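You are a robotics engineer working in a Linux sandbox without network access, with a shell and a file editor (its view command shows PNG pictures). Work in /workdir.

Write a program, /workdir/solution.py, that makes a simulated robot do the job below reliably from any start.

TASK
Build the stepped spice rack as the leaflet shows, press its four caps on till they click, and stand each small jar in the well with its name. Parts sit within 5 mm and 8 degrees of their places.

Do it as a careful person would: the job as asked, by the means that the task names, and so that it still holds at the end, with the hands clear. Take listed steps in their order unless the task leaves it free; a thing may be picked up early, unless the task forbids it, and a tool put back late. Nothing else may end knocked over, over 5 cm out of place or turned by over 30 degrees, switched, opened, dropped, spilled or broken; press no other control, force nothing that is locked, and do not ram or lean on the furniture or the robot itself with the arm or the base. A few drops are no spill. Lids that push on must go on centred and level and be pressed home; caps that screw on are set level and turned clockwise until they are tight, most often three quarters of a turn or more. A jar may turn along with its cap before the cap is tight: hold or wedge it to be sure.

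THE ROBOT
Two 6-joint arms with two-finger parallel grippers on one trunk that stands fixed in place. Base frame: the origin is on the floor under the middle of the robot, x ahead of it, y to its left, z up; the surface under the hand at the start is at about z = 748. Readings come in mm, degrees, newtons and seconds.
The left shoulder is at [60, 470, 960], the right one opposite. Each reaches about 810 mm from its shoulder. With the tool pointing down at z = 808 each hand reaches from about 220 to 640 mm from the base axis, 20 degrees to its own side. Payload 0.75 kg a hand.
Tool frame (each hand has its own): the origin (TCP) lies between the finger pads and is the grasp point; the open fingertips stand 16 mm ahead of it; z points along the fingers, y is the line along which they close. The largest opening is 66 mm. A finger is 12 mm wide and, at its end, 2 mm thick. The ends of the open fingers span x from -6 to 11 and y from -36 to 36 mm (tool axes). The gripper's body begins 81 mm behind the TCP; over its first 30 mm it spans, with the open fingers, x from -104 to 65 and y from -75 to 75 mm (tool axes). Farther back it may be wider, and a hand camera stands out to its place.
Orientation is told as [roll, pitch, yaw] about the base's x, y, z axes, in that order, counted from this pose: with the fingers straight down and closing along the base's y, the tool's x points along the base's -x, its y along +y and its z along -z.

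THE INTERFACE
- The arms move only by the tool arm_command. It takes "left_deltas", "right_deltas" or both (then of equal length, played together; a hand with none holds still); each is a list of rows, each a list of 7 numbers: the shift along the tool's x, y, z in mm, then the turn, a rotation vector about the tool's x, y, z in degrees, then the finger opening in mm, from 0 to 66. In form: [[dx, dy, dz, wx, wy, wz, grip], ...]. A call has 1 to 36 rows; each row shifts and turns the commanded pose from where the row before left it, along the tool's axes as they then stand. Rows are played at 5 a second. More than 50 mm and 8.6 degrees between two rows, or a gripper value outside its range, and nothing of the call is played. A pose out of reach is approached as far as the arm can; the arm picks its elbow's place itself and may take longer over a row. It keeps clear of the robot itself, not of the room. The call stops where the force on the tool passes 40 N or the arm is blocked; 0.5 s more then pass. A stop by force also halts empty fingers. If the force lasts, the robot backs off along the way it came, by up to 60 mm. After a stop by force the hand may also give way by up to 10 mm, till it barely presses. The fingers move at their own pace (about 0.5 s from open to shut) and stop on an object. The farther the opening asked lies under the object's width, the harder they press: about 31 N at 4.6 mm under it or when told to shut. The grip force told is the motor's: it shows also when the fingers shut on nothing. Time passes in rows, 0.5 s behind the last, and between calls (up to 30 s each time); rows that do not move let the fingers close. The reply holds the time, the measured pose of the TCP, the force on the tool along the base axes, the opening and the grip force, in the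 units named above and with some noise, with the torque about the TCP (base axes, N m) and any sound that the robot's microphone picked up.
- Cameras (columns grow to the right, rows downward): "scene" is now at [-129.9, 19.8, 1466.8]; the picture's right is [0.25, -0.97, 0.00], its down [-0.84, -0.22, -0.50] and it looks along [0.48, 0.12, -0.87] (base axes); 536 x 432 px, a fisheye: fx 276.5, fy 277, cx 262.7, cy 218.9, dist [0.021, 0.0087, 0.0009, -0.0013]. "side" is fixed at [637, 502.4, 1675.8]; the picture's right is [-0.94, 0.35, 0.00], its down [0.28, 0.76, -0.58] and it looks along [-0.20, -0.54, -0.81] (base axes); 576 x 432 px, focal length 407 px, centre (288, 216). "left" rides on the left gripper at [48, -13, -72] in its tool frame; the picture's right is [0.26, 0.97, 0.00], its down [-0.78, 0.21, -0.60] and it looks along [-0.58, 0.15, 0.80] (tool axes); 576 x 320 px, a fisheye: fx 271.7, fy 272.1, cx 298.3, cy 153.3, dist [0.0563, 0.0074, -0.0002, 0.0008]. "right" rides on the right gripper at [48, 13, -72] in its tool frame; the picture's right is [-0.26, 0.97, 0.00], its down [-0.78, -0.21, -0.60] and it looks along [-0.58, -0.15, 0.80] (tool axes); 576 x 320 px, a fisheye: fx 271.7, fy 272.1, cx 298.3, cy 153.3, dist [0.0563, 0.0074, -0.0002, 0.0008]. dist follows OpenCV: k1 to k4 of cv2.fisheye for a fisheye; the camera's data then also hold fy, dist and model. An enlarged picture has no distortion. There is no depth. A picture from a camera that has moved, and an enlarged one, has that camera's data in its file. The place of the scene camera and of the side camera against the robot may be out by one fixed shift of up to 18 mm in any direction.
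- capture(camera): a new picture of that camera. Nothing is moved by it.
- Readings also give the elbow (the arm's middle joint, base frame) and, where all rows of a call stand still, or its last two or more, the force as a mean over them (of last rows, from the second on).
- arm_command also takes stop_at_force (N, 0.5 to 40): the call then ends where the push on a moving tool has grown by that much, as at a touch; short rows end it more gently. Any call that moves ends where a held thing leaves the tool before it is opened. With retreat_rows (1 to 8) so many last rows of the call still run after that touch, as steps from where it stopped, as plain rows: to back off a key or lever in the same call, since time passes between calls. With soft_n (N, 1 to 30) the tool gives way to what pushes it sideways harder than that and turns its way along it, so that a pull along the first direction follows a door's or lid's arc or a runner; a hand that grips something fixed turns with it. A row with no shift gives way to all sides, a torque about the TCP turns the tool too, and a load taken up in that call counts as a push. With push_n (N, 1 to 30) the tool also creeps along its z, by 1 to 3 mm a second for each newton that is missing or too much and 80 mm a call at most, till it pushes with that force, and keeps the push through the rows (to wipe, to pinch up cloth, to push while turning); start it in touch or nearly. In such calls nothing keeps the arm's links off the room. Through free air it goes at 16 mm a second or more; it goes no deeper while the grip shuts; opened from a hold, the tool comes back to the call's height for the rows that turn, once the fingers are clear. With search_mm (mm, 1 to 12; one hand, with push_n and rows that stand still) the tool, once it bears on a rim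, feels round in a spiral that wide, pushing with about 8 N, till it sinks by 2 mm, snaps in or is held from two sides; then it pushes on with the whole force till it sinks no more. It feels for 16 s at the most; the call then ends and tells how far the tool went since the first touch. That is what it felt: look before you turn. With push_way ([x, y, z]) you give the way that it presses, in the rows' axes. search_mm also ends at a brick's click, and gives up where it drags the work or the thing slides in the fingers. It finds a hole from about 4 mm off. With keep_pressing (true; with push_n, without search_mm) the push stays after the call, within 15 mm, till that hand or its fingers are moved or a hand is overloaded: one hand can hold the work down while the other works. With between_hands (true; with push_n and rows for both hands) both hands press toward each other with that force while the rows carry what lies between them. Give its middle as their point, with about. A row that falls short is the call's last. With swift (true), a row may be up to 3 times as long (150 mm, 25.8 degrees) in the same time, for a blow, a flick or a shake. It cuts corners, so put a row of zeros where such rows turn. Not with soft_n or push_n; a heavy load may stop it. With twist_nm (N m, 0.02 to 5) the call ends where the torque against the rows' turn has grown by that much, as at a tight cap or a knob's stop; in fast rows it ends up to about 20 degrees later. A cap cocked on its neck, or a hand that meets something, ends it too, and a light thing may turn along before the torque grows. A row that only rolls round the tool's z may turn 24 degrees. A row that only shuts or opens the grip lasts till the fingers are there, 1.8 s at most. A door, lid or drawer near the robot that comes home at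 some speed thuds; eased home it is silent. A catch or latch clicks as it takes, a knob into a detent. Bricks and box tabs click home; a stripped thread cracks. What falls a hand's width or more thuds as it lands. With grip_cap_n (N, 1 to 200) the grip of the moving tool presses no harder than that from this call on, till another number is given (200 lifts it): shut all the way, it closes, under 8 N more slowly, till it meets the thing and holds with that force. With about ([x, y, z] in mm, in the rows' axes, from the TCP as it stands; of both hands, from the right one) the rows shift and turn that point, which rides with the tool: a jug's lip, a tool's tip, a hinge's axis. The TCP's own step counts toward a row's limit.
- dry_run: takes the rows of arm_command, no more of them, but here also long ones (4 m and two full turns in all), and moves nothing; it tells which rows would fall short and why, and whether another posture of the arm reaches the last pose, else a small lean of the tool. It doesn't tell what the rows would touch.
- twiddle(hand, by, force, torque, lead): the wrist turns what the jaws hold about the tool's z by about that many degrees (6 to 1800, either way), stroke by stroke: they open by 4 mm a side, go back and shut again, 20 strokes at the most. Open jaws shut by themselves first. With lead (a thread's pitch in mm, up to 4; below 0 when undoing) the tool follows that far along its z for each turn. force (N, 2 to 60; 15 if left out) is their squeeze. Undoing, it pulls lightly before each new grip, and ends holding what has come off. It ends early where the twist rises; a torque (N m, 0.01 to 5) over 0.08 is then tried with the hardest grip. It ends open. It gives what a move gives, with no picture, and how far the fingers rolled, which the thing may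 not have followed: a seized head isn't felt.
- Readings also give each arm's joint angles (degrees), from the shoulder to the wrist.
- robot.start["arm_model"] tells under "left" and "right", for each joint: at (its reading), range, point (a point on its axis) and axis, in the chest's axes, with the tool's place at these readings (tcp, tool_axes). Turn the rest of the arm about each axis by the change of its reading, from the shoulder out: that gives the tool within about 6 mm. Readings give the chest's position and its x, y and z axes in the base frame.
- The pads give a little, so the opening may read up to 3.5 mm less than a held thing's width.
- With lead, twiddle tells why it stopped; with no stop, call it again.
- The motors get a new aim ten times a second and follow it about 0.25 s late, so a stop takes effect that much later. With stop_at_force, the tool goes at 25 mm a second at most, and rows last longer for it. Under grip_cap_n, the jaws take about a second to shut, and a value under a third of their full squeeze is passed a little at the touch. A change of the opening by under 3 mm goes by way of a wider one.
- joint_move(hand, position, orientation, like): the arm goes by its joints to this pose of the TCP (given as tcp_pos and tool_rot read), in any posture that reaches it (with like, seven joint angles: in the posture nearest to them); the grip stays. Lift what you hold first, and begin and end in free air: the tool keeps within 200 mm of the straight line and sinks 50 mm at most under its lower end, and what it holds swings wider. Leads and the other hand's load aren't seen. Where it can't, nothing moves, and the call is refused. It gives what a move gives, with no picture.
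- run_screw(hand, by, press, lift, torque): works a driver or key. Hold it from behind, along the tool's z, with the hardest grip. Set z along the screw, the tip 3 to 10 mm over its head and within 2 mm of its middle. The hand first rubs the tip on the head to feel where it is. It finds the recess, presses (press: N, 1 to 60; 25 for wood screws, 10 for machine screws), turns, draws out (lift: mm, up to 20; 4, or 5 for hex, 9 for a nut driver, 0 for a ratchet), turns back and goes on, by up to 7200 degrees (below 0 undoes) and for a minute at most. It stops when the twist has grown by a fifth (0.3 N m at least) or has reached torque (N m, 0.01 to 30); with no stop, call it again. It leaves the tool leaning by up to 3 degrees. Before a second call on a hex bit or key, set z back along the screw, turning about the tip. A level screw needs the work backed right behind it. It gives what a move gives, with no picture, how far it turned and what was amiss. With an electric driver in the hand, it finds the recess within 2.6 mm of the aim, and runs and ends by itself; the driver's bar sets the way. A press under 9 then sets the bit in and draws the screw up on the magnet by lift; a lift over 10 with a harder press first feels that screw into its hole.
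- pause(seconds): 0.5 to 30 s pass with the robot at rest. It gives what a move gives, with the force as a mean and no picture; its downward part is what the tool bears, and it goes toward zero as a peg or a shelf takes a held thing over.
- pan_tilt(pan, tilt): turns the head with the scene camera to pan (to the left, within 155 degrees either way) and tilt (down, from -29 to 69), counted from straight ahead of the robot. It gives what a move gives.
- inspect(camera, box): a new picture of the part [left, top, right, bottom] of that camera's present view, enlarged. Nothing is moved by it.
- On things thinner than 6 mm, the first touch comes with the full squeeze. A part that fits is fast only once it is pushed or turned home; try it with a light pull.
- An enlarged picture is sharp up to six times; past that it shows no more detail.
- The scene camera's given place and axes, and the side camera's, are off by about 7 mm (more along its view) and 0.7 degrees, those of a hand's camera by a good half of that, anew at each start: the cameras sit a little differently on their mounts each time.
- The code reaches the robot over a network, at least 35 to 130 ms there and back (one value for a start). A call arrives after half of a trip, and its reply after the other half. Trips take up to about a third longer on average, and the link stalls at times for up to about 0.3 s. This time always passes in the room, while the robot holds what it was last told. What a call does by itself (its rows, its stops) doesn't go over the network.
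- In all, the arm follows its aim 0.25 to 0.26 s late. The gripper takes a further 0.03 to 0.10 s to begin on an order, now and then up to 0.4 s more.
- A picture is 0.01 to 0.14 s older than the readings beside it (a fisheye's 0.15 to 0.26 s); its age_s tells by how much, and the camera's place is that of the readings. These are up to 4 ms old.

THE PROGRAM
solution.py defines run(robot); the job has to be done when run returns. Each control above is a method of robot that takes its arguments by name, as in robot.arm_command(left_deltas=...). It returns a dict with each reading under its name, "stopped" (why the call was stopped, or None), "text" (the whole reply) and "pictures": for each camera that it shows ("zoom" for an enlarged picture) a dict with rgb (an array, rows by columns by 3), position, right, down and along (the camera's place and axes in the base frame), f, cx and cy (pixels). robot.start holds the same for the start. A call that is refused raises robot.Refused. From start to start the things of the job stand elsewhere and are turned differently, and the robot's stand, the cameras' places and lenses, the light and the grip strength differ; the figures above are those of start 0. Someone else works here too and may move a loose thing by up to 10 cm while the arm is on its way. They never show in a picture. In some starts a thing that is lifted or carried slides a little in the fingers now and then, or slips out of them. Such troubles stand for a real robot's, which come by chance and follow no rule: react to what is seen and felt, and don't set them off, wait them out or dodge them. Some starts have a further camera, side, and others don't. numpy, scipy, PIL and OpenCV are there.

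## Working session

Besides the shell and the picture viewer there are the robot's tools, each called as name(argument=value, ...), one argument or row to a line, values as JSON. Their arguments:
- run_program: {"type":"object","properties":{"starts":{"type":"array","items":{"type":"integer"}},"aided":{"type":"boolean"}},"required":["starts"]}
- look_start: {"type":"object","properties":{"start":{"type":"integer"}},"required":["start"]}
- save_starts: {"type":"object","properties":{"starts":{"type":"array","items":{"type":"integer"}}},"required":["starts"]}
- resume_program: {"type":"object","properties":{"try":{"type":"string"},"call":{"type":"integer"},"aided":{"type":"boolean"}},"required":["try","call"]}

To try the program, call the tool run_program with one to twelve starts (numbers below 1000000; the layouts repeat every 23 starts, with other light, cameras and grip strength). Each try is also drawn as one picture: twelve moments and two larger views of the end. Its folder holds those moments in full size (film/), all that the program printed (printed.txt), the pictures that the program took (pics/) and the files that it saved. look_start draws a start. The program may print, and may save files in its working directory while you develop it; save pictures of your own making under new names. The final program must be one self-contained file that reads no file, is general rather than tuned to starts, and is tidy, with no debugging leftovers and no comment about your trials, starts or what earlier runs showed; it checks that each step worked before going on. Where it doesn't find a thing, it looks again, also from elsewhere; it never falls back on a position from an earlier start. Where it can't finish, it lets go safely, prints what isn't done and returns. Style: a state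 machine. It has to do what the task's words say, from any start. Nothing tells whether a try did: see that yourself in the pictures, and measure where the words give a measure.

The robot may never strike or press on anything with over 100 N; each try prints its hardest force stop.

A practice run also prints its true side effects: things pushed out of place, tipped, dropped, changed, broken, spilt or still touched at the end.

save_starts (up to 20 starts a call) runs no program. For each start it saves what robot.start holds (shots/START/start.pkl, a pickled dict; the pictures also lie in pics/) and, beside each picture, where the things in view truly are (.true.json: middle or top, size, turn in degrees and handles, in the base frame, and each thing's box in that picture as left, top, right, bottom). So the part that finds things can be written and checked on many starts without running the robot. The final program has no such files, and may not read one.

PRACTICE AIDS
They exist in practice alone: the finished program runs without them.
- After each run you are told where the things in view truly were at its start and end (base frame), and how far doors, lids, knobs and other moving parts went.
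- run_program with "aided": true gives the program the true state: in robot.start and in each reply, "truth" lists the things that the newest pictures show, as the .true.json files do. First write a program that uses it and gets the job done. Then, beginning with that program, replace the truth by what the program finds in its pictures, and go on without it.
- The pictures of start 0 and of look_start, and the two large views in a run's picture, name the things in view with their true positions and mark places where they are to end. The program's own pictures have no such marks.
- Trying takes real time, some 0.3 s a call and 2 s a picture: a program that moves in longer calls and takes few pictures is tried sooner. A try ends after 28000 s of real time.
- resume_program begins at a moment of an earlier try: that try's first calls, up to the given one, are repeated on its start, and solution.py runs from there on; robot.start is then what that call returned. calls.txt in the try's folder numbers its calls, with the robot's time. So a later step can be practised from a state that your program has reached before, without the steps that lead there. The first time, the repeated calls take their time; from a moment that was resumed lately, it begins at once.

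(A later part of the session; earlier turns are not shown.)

run_program(
  starts=[123,124,125,126,127,128,129,131,132,133,134,135],
)

```text
start 123: the program ran to its end; ended at 1142 s after 595 calls; force stops 0; side effects: none; picture: runs/044_start123/film.png
truly, at the start (base frame, mm): spice rack plinth middle [550.0, 40.0, 770.0], turned -90.0 degrees; stepped side middle [385.0, 130.0, 822.0], turned -180.0 degrees; stepped side middle [385.0, -50.0, 822.0], turned -180.0 degrees; small salt jar middle [470.0, -444.0, 783.0], turned 94.0 degrees; small paprika jar middle [559.0, -171.0, 795.0], turned 16.0 degrees; small dill jar middle [622.0, -419.0, 783.0], turned 37.0 degrees; small turmeric jar middle [459.0, -187.0, 795.0], turned -95.0 degrees; small pepper jar middle [354.0, -422.0, 783.0], turned -66.0 degrees; light jar shelf middle [490.0, 310.0, 767.0], turned 0.0 degrees; small cinnamon jar middle [592.0, -321.0, 795.0], turned -131.0 degrees; small poppy jar middle [699.0, -375.0, 783.0], turned -65.0 degrees; small curry jar middle [476.0, -376.0, 795.0], turned 79.0 degrees; small sumac jar middle [697.0, -283.0, 783.0], turned -139.0 degrees; small rose jar middle [548.0, -435.0, 783.0], turned 146.0 degrees; dark jar shelf middle [474.0, 415.0, 767.0], turned -170.0 degrees; notched rail middle [490.0, 243.0, 770.0], turned 0.0 degrees
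truly, at the end (base frame, mm): spice rack plinth middle [508.0, 40.0, 770.0], turned -90.0 degrees; stepped side middle [508.0, 185.0, 830.0], turned -90.0 degrees; stepped side middle [509.0, -105.0, 830.0], turned -90.0 degrees; small salt jar middle [467.0, 144.0, 840.0], turned -166.0 degrees; small paprika jar middle [467.0, 91.0, 840.0], turned 6.0 degrees; small dill jar middle [467.0, 41.0, 840.0], turned 57.0 degrees; small turmeric jar middle [467.0, -11.0, 840.0], turned -35.0 degrees; small pepper jar middle [468.0, -61.0, 840.0], turned -176.0 degrees; light jar shelf middle [467.0, 40.0, 805.0], turned -90.0 degrees; small cinnamon jar middle [530.0, 143.0, 888.0], turned 178.0 degrees; small poppy jar middle [531.0, 92.0, 888.0], turned 27.0 degrees; small curry jar middle [529.0, 39.0, 888.0], turned 76.0 degrees; small sumac jar middle [530.0, -12.0, 888.0], turned -99.0 degrees; small rose jar middle [530.0, -63.0, 888.0], turned 166.0 degrees; dark jar shelf middle [530.0, 40.0, 853.0], turned -90.0 degrees; notched rail middle [572.0, 41.0, 883.0], turned -90.0 degrees
Backing off: stopped in row 7 (right hand): the held thing left the tool; the commanded pose is now the measured one
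Backing off: stopped in row 10 (left hand): the held thing left the tool; the commanded pose is now the measured one
The rack is built and filled.

start 124: the program ran to its end; ended at 1705 s after 657 calls; force stops 4, the hardest at 40 N; side effects: spilled 17 ml or g; something was spilt; picture: runs/044_start124/film.png
truly, at the start (base frame, mm): spice rack plinth middle [551.0, -6.0, 770.0], turned -89.0 degrees; stepped side middle [384.0, 80.0, 822.0], turned -179.0 degrees; stepped side middle [388.0, -100.0, 822.0], turned -179.0 degrees; small salt jar middle [530.0, -462.0, 783.0], turned 70.0 degrees; small paprika jar middle [627.0, -299.0, 795.0], turned -98.0 degrees; small dill jar middle [686.0, -453.0, 783.0], turned 180.0 degrees; small turmeric jar middle [327.0, -60.0, 795.0], turned 119.0 degrees; small pepper jar middle [615.0, -499.0, 768.0], turned -179.0 degrees; light jar shelf middle [485.0, 262.0, 767.0], turned 1.0 degrees; small cinnamon jar middle [626.0, -225.0, 795.0], turned -107.0 degrees; small poppy jar middle [512.0, -292.0, 795.0], turned -78.0 degrees; small curry jar middle [449.0, -544.0, 783.0], turned 0.0 degrees; small sumac jar middle [511.0, -378.0, 795.0], turned -169.0 degrees; small rose jar middle [691.0, -344.0, 783.0], turned -67.0 degrees; dark jar shelf middle [484.0, 352.0, 767.0], turned 1.0 degrees; notched rail middle [487.0, 195.0, 770.0], turned 1.0 degrees
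truly, at the end (base frame, mm): spice rack plinth middle [509.0, -8.0, 770.0], turned -89.0 degrees; stepped side middle [506.0, 137.0, 830.0], turned -89.0 degrees; stepped side middle [512.0, -153.0, 830.0], turned -89.0 degrees; small salt jar middle [530.0, -462.0, 783.0], turned 70.0 degrees; small paprika jar middle [627.0, -299.0, 795.0], turned -98.0 degrees; small dill jar middle [686.0, -453.0, 783.0], turned 180.0 degrees; small turmeric jar middle [-8613.0, 2484.0, -60028.0], turned -119.0 degrees; small pepper jar middle [615.0, -499.0, 768.0], turned -179.0 degrees; light jar shelf middle [467.0, -8.0, 805.0], turned -89.0 degrees; small cinnamon jar middle [626.0, -225.0, 795.0], turned -107.0 degrees; small poppy jar middle [512.0, -292.0, 795.0], turned -78.0 degrees; small curry jar middle [449.0, -544.0, 783.0], turned 0.0 degrees; small sumac jar middle [511.0, -378.0, 795.0], turned -169.0 degrees; small rose jar middle [691.0, -344.0, 783.0], turned -67.0 degrees; dark jar shelf middle [530.0, -8.0, 853.0], turned -89.0 degrees; notched rail middle [487.0, 195.0, 770.0], turned 1.0 degrees
Backing off: stopped in row 2 (left hand): the held thing left the tool; the commanded pose is now the measured one
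Backing off: stopped in row 1 (left hand): the force on the tool passed its limit at 40 N (the readings are from after the stop); the commanded pose is now the measured one
Backing off: stopped in row 1 (left hand): the force on the tool passed its limit at 40 N (the readings are from after the stop); the commanded pose is now the measured one
Backing off: stopped in row 1 (left hand): the force on the tool passed its limit at 40 N (the readings are from after the stop); the commanded pose is now the measured one
Backing off: stopped in row 1 (left hand): the force on the tool passed its limit at 40 N (the readings are from after the stop); the commanded pose is now the measured one
Not done: right cap of the dark shelf, rail, rose jar, sumac jar, curry jar, poppy jar, cinnamon jar, pepper jar, turmeric jar, dill jar, paprika jar, salt jar

start 125: the program ran to its end; ended at 1080 s after 714 calls; force stops 0; side effects: none; picture: runs/044_start125/film.png
truly, at the start (base frame, mm): spice rack plinth middle [543.0, -62.0, 770.0], turned -90.0 degrees; stepped side middle [378.0, 29.0, 822.0], turned 180.0 degrees; stepped side middle [377.0, -151.0, 822.0], turned 180.0 degrees; small salt jar middle [368.0, -388.0, 795.0], turned -179.0 degrees; small paprika jar middle [498.0, -265.0, 795.0], turned 106.0 degrees; small dill jar middle [320.0, -478.0, 795.0], turned -116.0 degrees; small turmeric jar middle [502.0, -350.0, 795.0], turned -167.0 degrees; small pepper jar middle [322.0, -67.0, 795.0], turned -101.0 degrees; light jar shelf middle [484.0, 209.0, 767.0], turned 0.0 degrees; small cinnamon jar middle [471.0, -430.0, 795.0], turned -145.0 degrees; small poppy jar middle [673.0, -337.0, 783.0], turned -93.0 degrees; small curry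 jar middle [403.0, -295.0, 795.0], turned 105.0 degrees; small sumac jar middle [550.0, -435.0, 795.0], turned -155.0 degrees; small rose jar middle [545.0, -561.0, 768.0], turned 176.0 degrees; dark jar shelf middle [548.0, 365.0, 767.0], turned 22.0 degrees; notched rail middle [484.0, 142.0, 770.0], turned 0.0 degrees
truly, at the end (base frame, mm): spice rack plinth middle [544.0, -62.0, 770.0], turned -90.0 degrees; stepped side middle [545.0, 83.0, 830.0], turned -90.0 degrees; stepped side middle [544.0, -207.0, 830.0], turned -90.0 degrees; small salt jar middle [368.0, -388.0, 795.0], turned -179.0 degrees; small paprika jar middle [498.0, -265.0, 795.0], turned 106.0 degrees; small dill jar middle [320.0, -478.0, 795.0], turned -116.0 degrees; small turmeric jar middle [502.0, -350.0, 795.0], turned -167.0 degrees; small pepper jar middle [322.0, -67.0, 795.0], turned -101.0 degrees; light jar shelf middle [502.0, -61.0, 805.0], turned -90.0 degrees; small cinnamon jar middle [471.0, -430.0, 795.0], turned -145.0 degrees; small poppy jar middle [673.0, -337.0, 783.0], turned -93.0 degrees; small curry jar middle [403.0, -295.0, 795.0], turned 105.0 degrees; small sumac jar middle [550.0, -435.0, 795.0], turned -155.0 degrees; small rose jar middle [545.0, -561.0, 768.0], turned 176.0 degrees; dark jar shelf middle [565.0, -62.0, 853.0], turned -90.0 degrees; notched rail middle [605.0, -63.0, 898.0], turned -90.0 degrees
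Backing off: stopped in row 9 (right hand): the held thing left the tool; the commanded pose is now the measured one
Not done: rail, rose jar, sumac jar, curry jar, poppy jar, cinnamon jar, pepper jar, turmeric jar, dill jar, paprika jar, salt jar

start 126: the program ran to its end; ended at 972 s after 525 calls; force stops 0; side effects: none; picture: runs/044_start126/film.png
truly, at the start (base frame, mm): spice rack plinth middle [544.0, 90.0, 770.0], turned -90.0 degrees; stepped side middle [380.0, 180.0, 822.0], turned 180.0 degrees; stepped side middle [379.0, 1.0, 822.0], turned 180.0 degrees; small salt jar middle [362.0, -247.0, 795.0], turned 109.0 degrees; small paprika jar middle [377.0, -389.0, 783.0], turned -8.0 degrees; small dill jar middle [345.0, -146.0, 795.0], turned -155.0 degrees; small turmeric jar middle [696.0, -167.0, 783.0], turned -135.0 degrees; small pepper jar middle [620.0, -150.0, 795.0], turned 50.0 degrees; light jar shelf middle [450.0, 377.0, 767.0], turned -170.0 degrees; small cinnamon jar middle [408.0, -172.0, 795.0], turned 173.0 degrees; small poppy jar middle [494.0, -388.0, 783.0], turned 4.0 degrees; small curry jar middle [511.0, -289.0, 795.0], turned 163.0 degrees; small sumac jar middle [675.0, -315.0, 783.0], turned 45.0 degrees; small rose jar middle [595.0, -306.0, 795.0], turned -8.0 degrees; dark jar shelf middle [447.0, 536.0, 763.0], turned -177.0 degrees; notched rail middle [486.0, 293.0, 770.0], turned 0.0 degrees
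truly, at the end (base frame, mm): spice rack plinth middle [544.0, 90.0, 770.0], turned -90.0 degrees; stepped side middle [545.0, 234.0, 830.0], turned -90.0 degrees; stepped side middle [543.0, -55.0, 830.0], turned -90.0 degrees; small salt jar middle [502.0, 193.0, 840.0], turned -140.0 degrees; small paprika jar middle [502.0, 141.0, 840.0], turned 101.0 degrees; small dill jar middle [504.0, 88.0, 840.0], turned -144.0 degrees; small turmeric jar middle [501.0, 40.0, 840.0], turned -74.0 degrees; small pepper jar middle [501.0, -13.0, 840.0], turned 30.0 degrees; light jar shelf middle [502.0, 90.0, 805.0], turned -90.0 degrees; small cinnamon jar middle [566.0, 190.0, 888.0], turned 123.0 degrees; small poppy jar middle [566.0, 141.0, 888.0], turned 14.0 degrees; small curry jar middle [563.0, 91.0, 888.0], turned -157.0 degrees; small sumac jar middle [564.0, 40.0, 888.0], turned 54.0 degrees; small rose jar middle [564.0, -12.0, 888.0], turned -28.0 degrees; dark jar shelf middle [565.0, 90.0, 853.0], turned -90.0 degrees; notched rail middle [607.0, 89.0, 883.0], turned -90.0 degrees
The rack is built and filled.

start 127: the program ran to its end; ended at 1634 s after 779 calls; force stops 0; side effects: none; picture: runs/044_start127/film.png
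truly, at the start (base frame, mm): spice rack plinth middle [618.0, 96.0, 770.0], turned 96.0 degrees; stepped side middle [435.0, 180.0, 822.0], turned -180.0 degrees; stepped side middle [435.0, 0.0, 822.0], turned -180.0 degrees; small salt jar middle [360.0, -379.0, 783.0], turned 97.0 degrees; small paprika jar middle [421.0, -378.0, 783.0], turned 14.0 degrees; small dill jar middle [399.0, -224.0, 795.0], turned 131.0 degrees; small turmeric jar middle [486.0, -303.0, 795.0], turned -82.0 degrees; small pepper jar middle [474.0, -195.0, 795.0], turned 28.0 degrees; light jar shelf middle [540.0, 360.0, 767.0], turned 0.0 degrees; small cinnamon jar middle [695.0, -370.0, 783.0], turned 81.0 degrees; small poppy jar middle [602.0, -271.0, 795.0], turned -18.0 degrees; small curry jar middle [686.0, -306.0, 795.0], turned -78.0 degrees; small sumac jar middle [581.0, -372.0, 783.0], turned 118.0 degrees; small rose jar middle [387.0, -310.0, 795.0], turned -29.0 degrees; dark jar shelf middle [540.0, 450.0, 767.0], turned 0.0 degrees; notched rail middle [540.0, 293.0, 770.0], turned 0.0 degrees
truly, at the end (base frame, mm): spice rack plinth middle [585.0, 105.0, 770.0], turned 91.0 degrees; stepped side middle [581.0, 250.0, 830.0], turned 91.0 degrees; stepped side middle [587.0, -40.0, 830.0], turned 91.0 degrees; small salt jar middle [628.0, 2.0, 840.0], turned -33.0 degrees; small paprika jar middle [628.0, 54.0, 840.0], turned -105.0 degrees; small dill jar middle [626.0, 104.0, 840.0], turned 22.0 degrees; small turmeric jar middle [624.0, 156.0, 840.0], turned 58.0 degrees; small pepper jar middle [622.0, 206.0, 840.0], turned -130.0 degrees; light jar shelf middle [626.0, 105.0, 805.0], turned 91.0 degrees; small cinnamon jar middle [565.0, 3.0,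 888.0], turned -159.0 degrees; small poppy jar middle [565.0, 51.0, 888.0], turned -148.0 degrees; small curry jar middle [564.0, 102.0, 888.0], turned 143.0 degrees; small sumac jar middle [563.0, 153.0, 888.0], turned -50.0 degrees; small rose jar middle [562.0, 204.0, 888.0], turned 102.0 degrees; dark jar shelf middle [564.0, 104.0, 853.0], turned 91.0 degrees; notched rail middle [520.0, 104.0, 883.0], turned 91.0 degrees
The rack is built and filled.

start 128: the program ran to its end; ended at 871 s after 467 calls; force stops 0; side effects: none; picture: runs/044_start128/film.png
truly, at the start (base frame, mm): spice rack plinth middle [500.0, -10.0, 770.0], turned -90.0 degrees; stepped side middle [335.0, 80.0, 822.0], turned -180.0 degrees; stepped side middle [335.0, -100.0, 822.0], turned -180.0 degrees; small salt jar middle [504.0, -212.0, 795.0], turned -145.0 degrees; small paprika jar middle [507.0, -320.0, 795.0], turned 149.0 degrees; small dill jar middle [515.0, -503.0, 768.0], turned 1.0 degrees; small turmeric jar middle [398.0, -333.0, 795.0], turned 129.0 degrees; small pepper jar middle [354.0, -258.0, 795.0], turned -10.0 degrees; light jar shelf middle [440.0, 260.0, 767.0], turned 0.0 degrees; small cinnamon jar middle [520.0, -388.0, 795.0], turned 57.0 degrees; small poppy jar middle [585.0, -501.0, 768.0], turned -2.0 degrees; small curry jar middle [421.0, -414.0, 795.0], turned -173.0 degrees; small sumac jar middle [667.0, -342.0, 783.0], turned -36.0 degrees; small rose jar middle [665.0, -266.0, 783.0], turned -86.0 degrees; dark jar shelf middle [440.0, 350.0, 767.0], turned 0.0 degrees; notched rail middle [440.0, 193.0, 770.0], turned 0.0 degrees
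truly, at the end (base frame, mm): spice rack plinth middle [501.0, -10.0, 770.0], turned -90.0 degrees; stepped side middle [501.0, 136.0, 830.0], turned -90.0 degrees; stepped side middle [501.0, -154.0, 830.0], turned -90.0 degrees; small salt jar middle [461.0, 93.0, 840.0], turned -155.0 degrees; small paprika jar middle [461.0, 42.0, 840.0], turned 139.0 degrees; small dill jar middle [461.0, -10.0, 840.0], turned 93.0 degrees; small turmeric jar middle [459.0, -61.0, 840.0], turned 120.0 degrees; small pepper jar middle [461.0, -111.0, 840.0], turned -11.0 degrees; light jar shelf middle [460.0, -10.0, 805.0], turned -90.0 degrees; small cinnamon jar middle [524.0, 92.0, 888.0], turned -13.0 degrees; small poppy jar middle [522.0, 42.0, 888.0], turned 34.0 degrees; small curry jar middle [523.0, -8.0, 888.0], turned -173.0 degrees; small sumac jar middle [523.0, -59.0, 888.0], turned 14.0 degrees; small rose jar middle [523.0, -110.0, 888.0], turned -99.0 degrees; dark jar shelf middle [523.0, -10.0, 853.0], turned -90.0 degrees; notched rail middle [564.0, -10.0, 883.0], turned -90.0 degrees
The rack is built and filled.

start 129: the program ran to its end; ended at 1496 s after 824 calls; force stops 0; side effects: none; picture: runs/044_start129/film.png
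truly, at the start (base frame, mm): spice rack plinth middle [591.0, 95.0, 770.0], turned -90.0 degrees; stepped side middle [426.0, 184.0, 822.0], turned -180.0 degrees; stepped side middle [427.0, 4.0, 822.0], turned -180.0 degrees; small salt jar middle [727.0, -296.0, 783.0], turned 106.0 degrees; small paprika jar middle [401.0, -321.0, 795.0], turned -135.0 degrees; small dill jar middle [499.0, -382.0, 783.0], turned -5.0 degrees; small turmeric jar middle [544.0, -113.0, 795.0], turned 131.0 degrees; small pepper jar middle [541.0, -192.0, 795.0], turned 100.0 degrees; light jar shelf middle [530.0, 364.0, 767.0], turned 0.0 degrees; small cinnamon jar middle [635.0, -123.0, 795.0], turned 117.0 degrees; small poppy jar middle [584.0, -269.0, 795.0], turned 139.0 degrees; small curry jar middle [511.0, -272.0, 795.0], turned -52.0 degrees; small sumac jar middle [586.0, -392.0, 783.0], turned 128.0 degrees; small rose jar middle [761.0, -189.0, 783.0], turned 91.0 degrees; dark jar shelf middle [607.0, 518.0, 767.0], turned 155.0 degrees; notched rail middle [530.0, 297.0, 770.0], turned 0.0 degrees
truly, at the end (base frame, mm): spice rack plinth middle [548.0, 94.0, 770.0], turned -90.0 degrees; stepped side middle [548.0, 239.0, 830.0], turned -90.0 degrees; stepped side middle [548.0, -51.0, 830.0], turned -90.0 degrees; small salt jar middle [505.0, 196.0, 840.0], turned 115.0 degrees; small paprika jar middle [504.0, 147.0, 840.0], turned -116.0 degrees; small dill jar middle [504.0, 96.0, 840.0], turned 26.0 degrees; small turmeric jar middle [507.0, 45.0, 840.0], turned -169.0 degrees; small pepper jar middle [506.0, -7.0, 840.0], turned 120.0 degrees; light jar shelf middle [506.0, 95.0, 805.0], turned -90.0 degrees; small cinnamon jar middle [568.0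, 195.0, 888.0], turned 57.0 degrees; small poppy jar middle [570.0, 145.0, 888.0], turned 130.0 degrees; small curry jar middle [571.0, 93.0, 888.0], turned -42.0 degrees; small sumac jar middle [570.0, 42.0, 888.0], turned 158.0 degrees; small rose jar middle [571.0, -6.0, 888.0], turned 71.0 degrees; dark jar shelf middle [569.0, 94.0, 853.0], turned -90.0 degrees; notched rail middle [611.0, 94.0, 883.0], turned -90.0 degrees
The rack is built and filled.

start 131: the program ran to its end; ended at 1233 s after 647 calls; force stops 0; side effects: none; picture: runs/044_start131/film.png
truly, at the start (base frame, mm): spice rack plinth middle [600.0, 40.0, 770.0], turned -90.0 degrees; stepped side middle [435.0, 130.0, 822.0], turned -180.0 degrees; stepped side middle [435.0, -50.0, 822.0], turned -180.0 degrees; small salt jar middle [476.0, -185.0, 795.0], turned 118.0 degrees; small paprika jar middle [606.0, -427.0, 783.0], turned 134.0 degrees; small dill jar middle [516.0, -312.0, 795.0], turned -76.0 degrees; small turmeric jar middle [644.0, -228.0, 795.0], turned 1.0 degrees; small pepper jar middle [584.0, -314.0, 795.0], turned -84.0 degrees; light jar shelf middle [540.0, 310.0, 767.0], turned 0.0 degrees; small cinnamon jar middle [745.0, -235.0, 783.0], turned -35.0 degrees; small poppy jar middle [372.0, -438.0, 783.0], turned -121.0 degrees; small curry jar middle [509.0, -373.0, 795.0], turned 96.0 degrees; small sumac jar middle [701.0, -386.0, 795.0], turned -20.0 degrees; small rose jar middle [536.0, -435.0, 783.0], turned -151.0 degrees; dark jar shelf middle [540.0, 400.0, 767.0], turned 0.0 degrees; notched rail middle [540.0, 243.0, 770.0], turned 0.0 degrees
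truly, at the end (base frame, mm): spice rack plinth middle [572.0, 44.0, 770.0], turned -80.0 degrees; stepped side middle [547.0, 188.0, 830.0], turned -80.0 degrees; stepped side middle [597.0, -98.0, 830.0], turned -80.0 degrees; small salt jar middle [515.0, 137.0, 840.0], turned -122.0 degrees; small paprika jar middle [523.0, 87.0, 840.0], turned -96.0 degrees; small dill jar middle [532.0, 36.0, 840.0], turned -66.0 degrees; small turmeric jar middle [541.0, -13.0, 840.0], turned 72.0 degrees; small pepper jar middle [550.0, -64.0, 840.0], turned -74.0 degrees; light jar shelf middle [531.0, 37.0, 805.0], turned -80.0 degrees; small cinnamon jar middle [576.0, 149.0, 888.0], turned -125.0 degrees; small poppy jar middle [583.0, 99.0, 888.0], turned -81.0 degrees; small curry jar middle [595.0, 47.0, 888.0], turned -144.0 degrees; small sumac jar middle [603.0, -2.0, 888.0], turned -54.0 degrees; small rose jar middle [611.0, -52.0, 888.0], turned -151.0 degrees; dark jar shelf middle [593.0, 48.0, 853.0], turned -80.0 degrees; notched rail middle [634.0, 56.0, 883.0], turned -80.0 degrees
The rack is built and filled.

start 132: the program ran to its end; ended at 1057 s after 526 calls; force stops 0; side effects: none; picture: runs/044_start132/film.png
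truly, at the start (base frame, mm): spice rack plinth middle [505.0, -2.0, 770.0], turned -91.0 degrees; stepped side middle [341.0, 91.0, 822.0], turned 179.0 degrees; stepped side middle [338.0, -89.0, 822.0], turned 179.0 degrees; small salt jar middle [319.0, -333.0, 795.0], turned 86.0 degrees; small paprika jar middle [599.0, -231.0, 795.0], turned 178.0 degrees; small dill jar middle [416.0, -488.0, 783.0], turned 138.0 degrees; small turmeric jar middle [513.0, -483.0, 783.0], turned 78.0 degrees; small pepper jar middle [305.0, -497.0, 783.0], turned -37.0 degrees; light jar shelf middle [449.0, 269.0, 767.0], turned -1.0 degrees; small cinnamon jar middle [650.0, -477.0, 768.0], turned 44.0 degrees; small poppy jar middle [408.0, -210.0, 795.0], turned -82.0 degrees; small curry jar middle [287.0, -250.0, 795.0], turned -105.0 degrees; small sumac jar middle [606.0, -334.0, 795.0], turned -114.0 degrees; small rose jar middle [536.0, -324.0, 795.0], turned 164.0 degrees; dark jar shelf middle [453.0, 425.0, 767.0], turned -160.0 degrees; notched rail middle [448.0, 202.0, 770.0], turned -1.0 degrees
truly, at the end (base frame, mm): spice rack plinth middle [505.0, -2.0, 770.0], turned -91.0 degrees; stepped side middle [507.0, 143.0, 830.0], turned -91.0 degrees; stepped side middle [503.0, -147.0, 830.0], turned -91.0 degrees; small salt jar middle [465.0, 101.0, 840.0], turned 26.0 degrees; small paprika jar middle [465.0, 50.0, 840.0], turned -153.0 degrees; small dill jar middle [464.0, -1.0, 840.0], turned 148.0 degrees; small turmeric jar middle [463.0, -51.0, 840.0], turned 97.0 degrees; small pepper jar middle [462.0, -102.0, 840.0], turned 103.0 degrees; light jar shelf middle [463.0, -1.0, 805.0], turned -91.0 degrees; small cinnamon jar middle [527.0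, 98.0, 888.0], turned 35.0 degrees; small poppy jar middle [528.0, 48.0, 888.0], turned -152.0 degrees; small curry jar middle [527.0, -1.0, 888.0], turned -155.0 degrees; small sumac jar middle [526.0, -53.0, 888.0], turned -95.0 degrees; small rose jar middle [527.0, -104.0, 888.0], turned 164.0 degrees; dark jar shelf middle [526.0, -2.0, 853.0], turned -91.0 degrees; notched rail middle [569.0, -3.0, 883.0], turned -91.0 degrees
The rack is built and filled.

start 133: the program ran to its end; ended at 1026 s after 477 calls; force stops 0; side effects: none; picture: runs/044_start133/film.png
truly, at the start (base frame, mm): spice rack plinth middle [500.0, 90.0, 770.0], turned -90.0 degrees; stepped side middle [335.0, 180.0, 822.0], turned -180.0 degrees; stepped side middle [335.0, 0.0, 822.0], turned -180.0 degrees; small salt jar middle [552.0, -277.0, 795.0], turned -138.0 degrees; small paprika jar middle [429.0, -388.0, 783.0], turned -170.0 degrees; small dill jar middle [501.0, -212.0, 795.0], turned 164.0 degrees; small turmeric jar middle [285.0, -56.0, 795.0], turned -132.0 degrees; small pepper jar middle [368.0, -321.0, 795.0], turned -9.0 degrees; light jar shelf middle [440.0, 360.0, 767.0], turned 0.0 degrees; small cinnamon jar middle [518.0, -114.0, 795.0], turned -39.0 degrees; small poppy jar middle [655.0, -264.0, 783.0], turned -163.0 degrees; small curry jar middle [291.0, 36.0, 795.0], turned 19.0 degrees; small sumac jar middle [359.0, -262.0, 795.0], turned 103.0 degrees; small rose jar middle [288.0, -179.0, 795.0], turned -121.0 degrees; dark jar shelf middle [438.0, 526.0, 766.0], turned 143.0 degrees; notched rail middle [440.0, 293.0, 770.0], turned 0.0 degrees
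truly, at the end (base frame, mm): spice rack plinth middle [497.0, 103.0, 770.0], turned -90.0 degrees; stepped side middle [653.0, 564.0, 811.0], turned 169.0 degrees; stepped side middle [341.0, 633.0, 810.0], turned 126.0 degrees; small salt jar middle [552.0, -277.0, 795.0], turned -138.0 degrees; small paprika jar middle [429.0, -388.0, 783.0], turned -170.0 degrees; small dill jar middle [501.0, -212.0, 795.0], turned 164.0 degrees; small turmeric jar middle [285.0, -56.0, 795.0], turned -132.0 degrees; small pepper jar middle [368.0, -321.0, 795.0], turned -9.0 degrees; light jar shelf middle [517.0, 631.0, 785.0], turned 170.0 degrees; small cinnamon jar middle [518.0, -114.0, 795.0], turned -39.0 degrees; small poppy jar middle [655.0, -264.0, 783.0], turned -163.0 degrees; small curry jar middle [291.0, 36.0, 795.0], turned 19.0 degrees; small sumac jar middle [359.0, -262.0, 795.0], turned 103.0 degrees; small rose jar middle [288.0, -179.0, 795.0], turned -121.0 degrees; dark jar shelf middle [512.0, 389.0, 777.0], turned -2.0 degrees; notched rail middle [440.0, 318.0, 770.0], turned 15.0 degrees
Not done: dark shelf, left cap of the light shelf, right cap of the light shelf, left cap of the dark shelf, right cap of the dark shelf, rail, rose jar, sumac jar, curry jar, poppy jar, cinnamon jar, pepper jar, turmeric jar, dill jar, paprika jar, salt jar

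start 134: the program ran to its end; ended at 1356 s after 600 calls; force stops 0; side effects: none; picture: runs/044_start134/film.png
truly, at the start (base frame, mm): spice rack plinth middle [606.0, 76.0, 770.0], turned -92.0 degrees; stepped side middle [443.0, 171.0, 822.0], turned 178.0 degrees; stepped side middle [438.0, -9.0, 822.0], turned 178.0 degrees; small salt jar middle [462.0, -410.0, 768.0], turned -2.0 degrees; small paprika jar middle [595.0, -422.0, 783.0], turned 116.0 degrees; small dill jar middle [557.0, -148.0, 795.0], turned 115.0 degrees; small turmeric jar middle [533.0, -417.0, 783.0], turned 178.0 degrees; small pepper jar middle [451.0, -286.0, 795.0], turned -142.0 degrees; light jar shelf middle [553.0, 348.0, 767.0], turned -2.0 degrees; small cinnamon jar middle [393.0, -206.0, 795.0], turned -12.0 degrees; small poppy jar middle [671.0, -381.0, 783.0], turned 146.0 degrees; small curry jar middle [533.0, -224.0, 795.0], turned 128.0 degrees; small sumac jar middle [687.0, -235.0, 795.0], turned 2.0 degrees; small rose jar middle [372.0, -137.0, 795.0], turned -9.0 degrees; dark jar shelf middle [581.0, 502.0, 767.0], turned -171.0 degrees; notched rail middle [552.0, 281.0, 770.0], turned -2.0 degrees
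truly, at the end (base frame, mm): spice rack plinth middle [574.0, 76.0, 770.0], turned -82.0 degrees; stepped side middle [554.0, 220.0, 830.0], turned -82.0 degrees; stepped side middle [592.0, -68.0, 830.0], turned -82.0 degrees; small salt jar middle [462.0, -410.0, 768.0], turned -2.0 degrees; small paprika jar middle [591.0, -420.0, 783.0], turned 116.0 degrees; small dill jar middle [557.0, -148.0, 795.0], turned 115.0 degrees; small turmeric jar middle [533.0, -417.0, 783.0], turned 178.0 degrees; small pepper jar middle [451.0, -286.0, 795.0], turned -142.0 degrees; light jar shelf middle [531.0, 70.0, 805.0], turned -82.0 degrees; small cinnamon jar middle [393.0, -206.0, 795.0], turned -12.0 degrees; small poppy jar middle [380.0, -476.0, 783.0], turned -144.0 degrees; small curry jar middle [533.0, -224.0, 795.0], turned 128.0 degrees; small sumac jar middle [687.0, -235.0, 795.0], turned 2.0 degrees; small rose jar middle [372.0, -137.0, 795.0], turned -9.0 degrees; dark jar shelf middle [594.0, 79.0, 853.0], turned -82.0 degrees; notched rail middle [552.0, 281.0, 770.0], turned -2.0 degrees
Not done: right cap of the dark shelf, rail, rose jar, sumac jar, curry jar, poppy jar, cinnamon jar, pepper jar, turmeric jar, dill jar, paprika jar, salt jar

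start 135: the program ran to its end; ended at 1078 s after 555 calls; force stops 0; side effects: none; picture: runs/044_start135/film.png
truly, at the start (base frame, mm): spice rack plinth middle [500.0, -10.0, 770.0], turned -90.0 degrees; stepped side middle [335.0, 80.0, 822.0], turned -180.0 degrees; stepped side middle [335.0, -100.0, 822.0], turned -180.0 degrees; small salt jar middle [289.0, -82.0, 795.0], turned -104.0 degrees; small paprika jar middle [500.0, -306.0, 795.0], turned -84.0 degrees; small dill jar middle [275.0, -227.0, 795.0], turned -68.0 degrees; small turmeric jar middle [424.0, -234.0, 795.0], turned 46.0 degrees; small pepper jar middle [332.0, -315.0, 795.0], turned -10.0 degrees; light jar shelf middle [546.0, 274.0, 767.0], turned 178.0 degrees; small cinnamon jar middle [650.0, -376.0, 783.0], turned 56.0 degrees; small poppy jar middle [668.0, -300.0, 783.0], turned 104.0 degrees; small curry jar middle [472.0, -382.0, 795.0], turned -17.0 degrees; small sumac jar middle [279.0, -480.0, 783.0], turned -136.0 degrees; small rose jar middle [551.0, -437.0, 795.0], turned 177.0 degrees; dark jar shelf middle [412.0, 410.0, 767.0], turned 178.0 degrees; notched rail middle [424.0, 195.0, 770.0], turned -178.0 degrees
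truly, at the end (base frame, mm): spice rack plinth middle [501.0, -9.0, 770.0], turned -90.0 degrees; stepped side middle [499.0, 136.0, 830.0], turned -90.0 degrees; stepped side middle [502.0, -154.0, 830.0], turned -90.0 degrees; small salt jar middle [460.0, 94.0, 840.0], turned -44.0 degrees; small paprika jar middle [459.0, 43.0, 840.0], turned -84.0 degrees; small dill jar middle [459.0, -8.0, 840.0], turned -138.0 degrees; small turmeric jar middle [460.0, -58.0, 840.0], turned 38.0 degrees; small pepper jar middle [462.0, -110.0, 840.0], turned -11.0 degrees; light jar shelf middle [459.0, -9.0, 805.0], turned -89.0 degrees; small cinnamon jar middle [523.0, 94.0, 888.0], turned -23.0 degrees; small poppy jar middle [521.0, 44.0, 888.0], turned 124.0 degrees; small curry jar middle [522.0, -9.0, 888.0], turned -7.0 degrees; small sumac jar middle [523.0, -60.0, 888.0], turned 174.0 degrees; small rose jar middle [522.0, -110.0, 888.0], turned 178.0 degrees; dark jar shelf middle [522.0, -9.0, 853.0], turned -89.0 degrees; notched rail middle [564.0, -8.0, 883.0], turned 91.0 degrees
Backing off: stopped in row 4 (right hand): the held thing left the tool; the commanded pose is now the measured one
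The rack is built and filled.
```

```bash
cd /workdir; for s in 123 124 125 126 127 128 129 131 132 133 134 135; do echo $s $(grep -a TEXT runs/044_start$s/log.txt | sed 's/.*heard: //' | tr '\n' ' ' | cut -c1-150); done; grep -av "own \|rival \|near \|before closing\|hover miss" runs/044_start133/log.txt | awk '/STEP light shelf/{f=1} f' | cut -c1-200 | head -70
```

```text
123 snap snap snap snap
124 snap snap crash, thud, thud snap
125 snap snap snap snap
126 snap snap snap snap
127 snap snap snap snap
128 snap snap snap snap
129 snap snap snap snap
131 snap snap snap snap
132 snap snap snap snap
133
134 snap snap snap
135 snap snap snap snap
STEP light shelf cost 5.0 [('left', 453.0, 100.0)] grasp [ 0. -2. 20.] tilt 10
[fetch call 96 t 217 cpu 48 real 395]
   look 27 sup 0.92 647 | light shelf 0.96 220 w0.87 (0.2 0.2 -0.2 0.2 -0.1 -0.1) | cam (-0.4 -0.7 -0.3 0.2 0.1 -0.1)
   look 28 sup 0.92 183 | light shelf 0.95 133 w0.86 (0.3 -0.2 -0.1 0 0 0) | cam (0.2 -0.5 -0.1 0.1 0 0.1)
  width 55.5
[carry call 104 t 235 cpu 49 real 412]
[insert call 105 t 240 cpu 49 real 429]
   look 29 sup 0.87 892 | light shelf 0.99 283 w0.93 (0.8 0.1 0 0 0.5 -0.2) | plinth 0.81 191 w0.73 (-0.1 -0.1 0 0 0 -0.1) | side 1.00 32 w1.00 (-0.1 0.3 0 -0.2 0 0) | side 0.59 50 w0.48 (-0.4 0.8 0 0
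  felt [[-0.7, 0.1, 15.4], [0.2, 0.0, 14.1]]
   look 30 sup 0.88 822 | light shelf 0.99 284 w0.94 (-0.1 0 0.2 -1.1 0 0) | plinth 0.83 183 w0.74 (-0.1 0 0 0 0 0) | side 1.00 18 w1.00 (-0.2 0.4 0 -1.0 0 0) | side 0.68 56 w0.45 (0 0.6 0 -0.6 0 -0.1
  IN? True [[-0.2, 0.5, 12.1], [-0.1, 0.7, 16.3]]
  sunk [[-0.2, -1.5, 2.3], [0.6, -1.4, 2.8]]
[check call 117 t 257 cpu 52 real 458]
   look 31 sup 0.85 980 | light shelf 1.00 267 w0.98 (0.1 -0.6 2.2 -0.9 -0.8 0.1) | plinth 0.79 228 w0.69 (0.2 0 0 0 0 0) | side 0.84 31 w0.80 (0 0.2 0 -0.1 0 0) | side 0.60 70 w0.46 (0.1 0.1 0 0.2 0 
  STAYS [[-0.5, 0.3, -0.2], [0.2, 0.8, 4.6]]
[choose call 119 t 257 cpu 53 real 463]
STEP dark shelf cost 5.3 [('left', 517.0, 100.0)] grasp [-0. 21. 20.] tilt 20
[fetch call 119 t 257 cpu 53 real 464]
   look 32 sup 0.89 319 | dark shelf 0.91 255 w0.80 (-0.5 0.5 0.3 0.1 0 0) | cam (-0.3 -0.4 -0.2 0 0.1 0.1)
   look 33 sup 0.93 155 | dark shelf 0.93 142 w0.77 (0.1 -0.2 0 0 0 0) | cam (0.1 0.1 -0.2 -0.1 0.1 0)
  width 55.7
[carry call 128 t 276 cpu 54 real 489]
[insert call 130 t 285 cpu 55 real 498]
   look 34 sup 0.87 833 | dark shelf 0.98 287 w0.88 (0.5 -0.2 -0.5 0 0.3 -0.1) | plinth 0.80 330 w0.64 (1.4 1.1 0 0 0 0.8) | side 0.85 29 w0.86 (0.5 -0.2 0 0.5 0 -0.2) | side 0.72 41 w0.61 (-2.7 -0.5 
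  felt [[0.1, -1.9, 18.8], [-1.9, -1.3, 19.0]]
   look 35 sup 0.87 781 | dark shelf 0.96 285 w0.91 (0 -0.3 0.2 -3.4 -0.2 -0.2) | plinth 0.81 332 w0.70 (0.6 0.2 0 0 0 0.4) | side 0.80 32 w0.78 (0.2 0.2 0 1.5 0 -0.2) | side 0.58 37 w0.30 (-0.1 0 0 1
  IN? True [[1.5, 0.1, 10.0], [-7.0, 0.6, 27.5]]
[insert call 140 t 300 cpu 58 real 528]
   look 36 sup 0.89 816 | dark shelf 0.97 284 w0.88 (0 0 0 0 -0.1 0) | plinth 0.82 339 w0.71 (0 0.1 0 0 0 0) | side 0.83 30 w0.83 (0.3 0.1 0 1.0 0 -0.2) | side 0.61 39 w0.39 (-1.0 -0.1 0 1.1 0 -0.1) |
  felt [[0.5, 0.1, 15.4], [-0.8, 0.4, 14.5]]
   look 37 sup 0.82 742 | dark shelf 0.90 262 w0.78 (0 0.1 -0.1 1.1 -0.1 0) | plinth 0.73 294 w0.56 (2.0 0.9 0 0 0 0.9) | side 0.88 28 w0.88 (0.2 0.3 0 1.9 0 -0.3) | side 0.54 36 w0.37 (-0.3 0.2 0 2.0
  IN? True [[1.1, 1.6, 17.6], [-5.4, 2.2, 11.0]]
[insert call 149 t 314 cpu 61 real 559]
   look 38 sup 0.83 764 | dark shelf 0.97 282 w0.88 (0 0 0 0 0 0) | plinth 0.74 308 w0.63 (-0.4 0 0 0 0 0) | side 0.78 28 w0.73 (-0.1 0.2 0 1.6 0.1 -0.2) | side 0.63 41 w0.54 (1.2 0.3 0 1.7 0.1 -0.3) 
  felt [[1.5, 1.7, 14.3], [-1.4, 1.9, 13.6]]
   look 39 sup 0.83 751 | dark shelf 0.96 280 w0.88 (0 -0.1 0.1 -1.0 -0.1 0) | plinth 0.73 303 w0.54 (3.8 1.0 0 0 0 1.3) | side 0.59 23 w0.34 (-0.6 0.5 0 1.7 0.1 -0.3) | side 0.41 29 w0.36 (1.5 0.5 0 
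  IN? True [[2.2, 1.0, 11.5], [-7.5, -1.4, 16.3]]
[insert call 158 t 328 cpu 64 real 592]
   look 40 sup 0.77 712 | dark shelf 0.97 286 w0.88 (0 -0.1 0 0 0 0) | plinth 0.59 247 w0.47 (-0.9 -1.0 0 0 0 -0.5) | side 0.66 25 w0.61 (-0.4 -0.1 0 1.5 0.1 -0.1) | side 0.44 27 w0.38 (-0.7 0.3 0 -1.
  felt [[-0.4, -0.9, 18.3], [-1.9, -3.6, 17.7]]
   look 41 sup 0.76 698 | dark shelf 0.91 268 w0.75 (0 0.1 -0.1 1.4 0.1 0) | plinth 0.60 249 w0.54 (1.8 0.5 0 0 0 0.6) | side 0.62 26 w0.35 (-0.5 -0.2 0 1.8 0.1 -0.1) | side 0.52 35 w0.55 (-0.4 0.1 0 
  IN? True [[-0.7, 0.2, 22.1], [-4.8, -4.8, 14.1]]
[insert call 167 t 342 cpu 67 real 623]
   look 42 sup 0.79 719 | dark shelf 0.96 283 w0.80 (0 0 0 0 0.1 0) | plinth 0.62 255 w0.59 (0 0.1 0 0 0 0) | side 0.68 25 w0.49 (-0.5 -0.2 0 1.7 0.1 -0.2) | side 0.58 37 w0.60 (-0.5 0.2 0 -0.8 0 0) |
  felt [[1.5, 1.4, 17.5], [-1.7, -3.5, 18.4]]
   look 43 sup 0.77 714 | dark shelf 0.93 272 w0.78 (0 0.2 -0.1 2.4 0 0) | plinth 0.61 253 w0.51 (1.1 0.8 0 0 0 0.5) | side 0.53 20 w0.28 (-0.4 -0.4 0 1.1 0.1 0) | side 0.49 36 w0.37 (-0.2 0 0 -0.1 0 
  IN? True [[1.4, 1.2, 22.4], [-4.9, -0.9, 10.9]]
[insert call 176 t 356 cpu 70 real 655]
   look 44 sup 0.81 723 | dark shelf 0.97 285 w0.84 (0 0 0 0 0.1 0.1) | plinth 0.65 262 w0.60 (-0.1 0.1 0 0 0 0) | side 0.56 18 w0.41 (-0.3 -0.3 0 1.7 0.1 -0.1) | side 0.67 42 w0.60 (0.2 0.6 0 1.8 0.1
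  felt [[-1.8, -0.9, 18.7], [-2.8, -1.5, 18.2]]
   look 45 sup 0.76 686 | dark shelf 0.94 275 w0.80 (0 0.2 -0.1 1.7 0.2 0) | plinth 0.57 231 w0.44 (1.2 0 0 0 0 0.3) | side 0.57 17 w0.46 (-0.3 -0.4 0 1.5 0.1 -0.1) | side 0.34 23 w0.38 (0.2 0 0 -0.1 
  IN? True [[-2.2, -0.1, 22.5], [-4.9, -3.1, 13.7]]
[insert call 185 t 371 cpu 73 real 689]
[recover call 185 t 371 cpu 73 real 689]
  rack [(0.47, [-3.3, 0.9, -0.5]), (0.44, [-13.7, 9.0, -3.8]), (0.42, [-13.1, 17.6, -4.0])]
[carry call 189 t 375 cpu 73 real 697]
   DRIFT [-1.25 -0.4  -6.43]
   look 46 sup 0.92 293 | dark shelf 0.95 246 w0.84 (1.3 -1.0 0.4 0 -0.2 -0.3) | cam (-1.6 0.9 0 -0.1 -0.1 0.1)
   look 47 sup 0.45 65 | dark shelf 0.40 48 w0.14 (0.9 4.0 2.1 2.7 -0.7 -1.5) | cam (0 -0.2 -0.5 -0.1 -0.1 0)
[lose call 198 t 392 cpu 74 real 723]
[search call 198 t 392 cpu 74 real 723]
  rack [(0.38, [-2.4, 1.2, -0.6]), (0.35, [-9.6, 8.7, -3.4]), (0.33, [-27.5, 8.7, -3.4])]
[choose call 209 t 396 cpu 89 real 750]
STEP dark shelf cost 5.4 [('left', 524.0, 106.0)] grasp [-0.  1. 20.] tilt 20
[fetch call 209 t 396 cpu 89 real 750]
   look 48 sup 0.90 286 | dark shelf 0.93 227 w0.82 (-1.8 -1.5 2.3 0.3 0.2 0.5) | cam (0.1 0.3 0.6 -0.1 -0.1 0.2)
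   look 49 sup 0.94 138 | dark shelf 0.94 135 w0.89 (0.2 0.1 -0.1 0 0 0.2) | cam (0.1 -0.1 0.1 0 0 0)
  width 55.4
[carry call 216 t 421 cpu 90 real 773]
[insert call 218 t 431 cpu 90 real 784]
```

```bash
cd /workdir; python dev/mont.py v/a1.png 2 0.75 runs/044_start133/fit03[1457].jpg runs/044_start133/fit04[57].jpg; cat dev/parts/p80_seats.py; grep -a "look 3[145] " runs/044_start133/log.txt
```

```text
# ----------------------------------------------------------------------------------------------
# The leaflet's steps, and the motions by which a part is worked into its place
# ----------------------------------------------------------------------------------------------

# How a kind of part is mounted: the points at which it goes in, the kind that carries it, and the
# heights over its seat at which it first touches, at which it sticks if it is not lined up, down to
# which it is tried, and under which it counts as home.
Joint = collections.namedtuple("Joint", "feet carrier entry stuck tried home")
BACK, LEFT = np.eye(3)[:2]
EAR = 3.5
ENDS = ((0, SIDE_Y, 0), (0, -SIDE_Y, 0))
JOINTS = {"side": Joint(((75, 0, 0), (-75, 0, 0)), "plinth", GROOVE_DEPTH, GROOVE_DEPTH, 5.5, 4.5),
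          "shelf": Joint(ENDS, "side", PEG_HEIGHT, PEG_HEIGHT, 16.0, 6.0),
          "rail": Joint(ENDS, "side", 20.0, 10.0, 3.0, 4.5),
          "jar": Joint(((0, 0, 0),), "shelf", WELL_DEPTH, WELL_DEPTH, 0.0, 4.0),
          "cap": Joint(((0, 0, 0),), "side", PEG_HEIGHT - SHELF_THICKNESS, 7.0, 0.0, 5.0)}


class Seat:
    """A part's place in the plinth's frame, and the part once it is there."""

    def __init__(self, kind, name, position, words):
        self.kind, self.name, self.words = kind, name, words
        self.frame = pose(position)
        self.feet = place(self.frame, JOINTS[kind].feet)
        self.part = None


def leaflet_seats():
    """All places, in the order in which the leaflet has them filled."""
    floor = PLINTH_HEIGHT - GROOVE_DEPTH
    ends = {"left": SIDE_Y, "right": -SIDE_Y}
    tiers = {"light shelf": LOW_PEG, "dark shelf": HIGH_PEG}
    seats = [Seat("side", "side", (0, y, floor), f"{end} side") for end, y in ends.items()]
    seats += [Seat("shelf", name, (x, 0, floor + z), name) for name, (x, z) in tiers.items()]
    seats += [Seat("cap", "cap", (x, y, floor + z + SHELF_THICKNESS), f"{end} cap of the {name}")
              for name, (x, z) in tiers.items() for end, y in ends.items()]
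    seats.append(Seat("rail", "rail", (RAIL_SEAT[0], 0, floor + RAIL_SEAT[1]), "rail"))
    for name, (x, z) in reversed(tiers.items()):
        height = floor + z + SHELF_THICKNESS - WELL_DEPTH
        seats += [Seat("jar", spice, (x, (well - 2) * WELL_PITCH, height), f"{spice} jar")
                  for well, spice in enumerate(reversed(WELLS[name]))]
    return seats


def rack_doubt(rack):
    """How the plinth, with all that is on it, may have slid."""
    return rack, own_spread(rack[0].frame, (1.5, 1.5, 0.0), (0.0, 0.0, 0.4)), rack[0].position


class Path:
    """The offsets of a part's feet from their places, row by row."""

    def __init__(self, offsets):
        self.offsets = [offsets]

    def move(self, change, steps):
        start = self.offsets[-1]
        self.offsets += [start + change * (step + 1) / steps for step in range(steps)]
        return self

    def sweep(self, way):
        """Once to and fro."""
        steps = 4 * round(0.6 + np.abs(way).max() / 1.8)
        self.move(0.0, steps)
        for step in range(1, steps):
            self.offsets[-1 - step] -= way * math.sin(2 * math.pi * step / steps)
        return self


class Socket:
    """A seat as it stands now: it follows the measured poses of the parts that carry it.

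    Offsets are in the rack's axes, a row for each foot; spin is the part's turn in its seat.
    """

    def __init__(self, seat, rack, spin):
        self.seat, self.rack, self.spin = seat, rack, spin
        self.plinth, self.joint, self.count = rack[0], JOINTS[seat.kind], len(seat.feet)
        bearers = [part for part in rack if part.kind == self.joint.carrier]
        self.carriers = [min(bearers, key=lambda part: part.shape.distance(
            place(inverse(part.seated), [foot]))[0]) for foot in seat.feet]

    @property
    def broadside(self):
        """The direction from which the heights of both feet show best; zero for a single foot."""
        span = self.seat.feet[0] - self.seat.feet[-1]
        return self.plinth.frame[:3, :3] @ unit(np.cross(UP, span))

    def anchors(self):
        """How far each opening is from where the plinth alone would have it."""
        into, mouths = inverse(self.plinth.frame), self.seat.feet + self.joint.entry * UP
        return np.array([place(into @ part.frame @ inverse(part.seated), mouth) - mouth
                         for part, mouth in zip(self.carriers, mouths)])

    def frame(self, offsets):
        """The part's pose with its feet at these offsets."""
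        offsets = self.anchors() + offsets
        span = self.seat.feet[0] - self.seat.feet[-1]
        turn = np.degrees(np.cross(span, offsets[0] - offsets[-1]) / max(span @ span, 1.0))
        moved = nudged(self.seat.frame, np.r_[offsets.mean(axis=0), turn])
        return self.plinth.frame @ moved @ self.spin

    def over(self, heights):
        return self.frame(np.multiply.outer(heights, UP))

    def miss(self, frame):
        """The offsets of a part at this pose."""
        feet = place(inverse(self.plinth.frame) @ frame @ inverse(self.spin), self.joint.feet)
        return feet - self.seat.feet - self.anchors()

    def holds(self, frame, height):
        """Whether a part at this pose is in line with the openings and under a height."""
        miss = self.miss(frame)
        return np.abs(miss[:, :2]).max() < 3.8 and miss[:, 2].max() < height

    def doubts(self):
        """Sets the mounted parts back to their seats, and tells how they may have shifted."""
        for part in self.rack:
            part.frame = self.plinth.frame @ part.seated
        return [rack_doubt(self.rack)] + [
            part.doubt((0.5, 0.4, 0.0), (0.6 * (part.kind == "side"), 0.0, 0.15), part.frame)
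            for part in dict.fromkeys(self.carriers) if part is not self.plinth]

    def rivals(self, lowest):
        """The poses in which each foot has either sunk to a height or stayed on top."""
        levels = sorted({lowest, self.joint.stuck, self.joint.entry})
        return [self.over(heights) for heights in itertools.product(levels, repeat=self.count)]

    def approach(self, rise):
        """A pose over the openings; a shelf keeps to the front, clear of the step behind it."""
        return self.frame((self.joint.entry + rise) * UP
                          - 7.0 * (self.seat.kind == "shelf") * BACK)

    def way_in(self, first, attempt):
        """Poses from just over the openings down; later attempts aim a little to one side."""
        kind, entry = self.seat.kind, self.joint.entry
        leading = (np.arange(self.count) == first)[:, None]
        if kind == "side":
            path = self.side_path(leading)
        else:
            path = Path((entry + 2.5 + 4.0 * ~leading) * UP).move(-4.5 * UP, 3)
        if kind == "shelf":
            path.sweep(1.8 * BACK * leading).move(-(3.0 + ~leading) * UP, 3)
            path.sweep(2.5 * BACK * ~leading)
        elif kind == "jar":
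            path.sweep(1.8 * BACK).sweep(2.0 * LEFT)
        path.move(self.joint.tried * UP - path.offsets[-1], 4)
        aside = 1.3 * (attempt > 2) * rotation((0, 0, 150.0 * attempt))[:, 0]
        return [self.frame(offsets + aside) for offsets in path.offsets]

    def side_path(self, leading):
        """One corner dips into the groove and is drawn to its end; then the other follows."""
        ahead = BACK if leading[0, 0] else -BACK
        path = Path((self.joint.entry + 2.5 + 7.0 * ~leading) * UP - 3.5 * ahead)
        path.move(-5.0 * UP, 3).sweep(2.2 * LEFT).move(-2.5 * UP * leading, 1).move(6.5 * ahead, 4)
        return path.move(-7.0 * UP * ~leading - ahead, 3).sweep(2.2 * LEFT * ~leading)

    def way_out(self, frame):
        """Poses that lift a part straight off the openings and level it."""
        miss = self.miss(frame)
        clear = miss * (1, 1, 0) + (self.joint.entry + 7.0) * UP
        return [self.frame(offsets) for offsets in np.linspace(miss, clear, 7)[1:]]


   look 31 sup 0.85 980 | light shelf 1.00 267 w0.98 (0.1 -0.6 2.2 -0.9 -0.8 0.1) | plinth 0.79 228 w0.69 (0.2 0 0 0 0 0) | side 0.84 31 w0.80 (0 0.2 0 -0.1 0 0) | side 0.60 70 w0.46 (0.1 0.1 0 0.2 0 0.2) | cam (0.2 0.4 0.5 0 0 0)
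   look 34 sup 0.87 833 | dark shelf 0.98 287 w0.88 (0.5 -0.2 -0.5 0 0.3 -0.1) | plinth 0.80 330 w0.64 (1.4 1.1 0 0 0 0.8) | side 0.85 29 w0.86 (0.5 -0.2 0 0.5 0 -0.2) | side 0.72 41 w0.61 (-2.7 -0.5 0 0.6 0 0) | cam (0.1 0.1 -0.3 0 -0.1 -0.1)
   look 35 sup 0.87 781 | dark shelf 0.96 285 w0.91 (0 -0.3 0.2 -3.4 -0.2 -0.2) | plinth 0.81 332 w0.70 (0.6 0.2 0 0 0 0.4) | side 0.80 32 w0.78 (0.2 0.2 0 1.5 0 -0.2) | side 0.58 37 w0.30 (-0.1 0 0 1.3 0 -0.2) | cam (0.8 0.4 -1.4 -0.1 0.2 -0.1)
```

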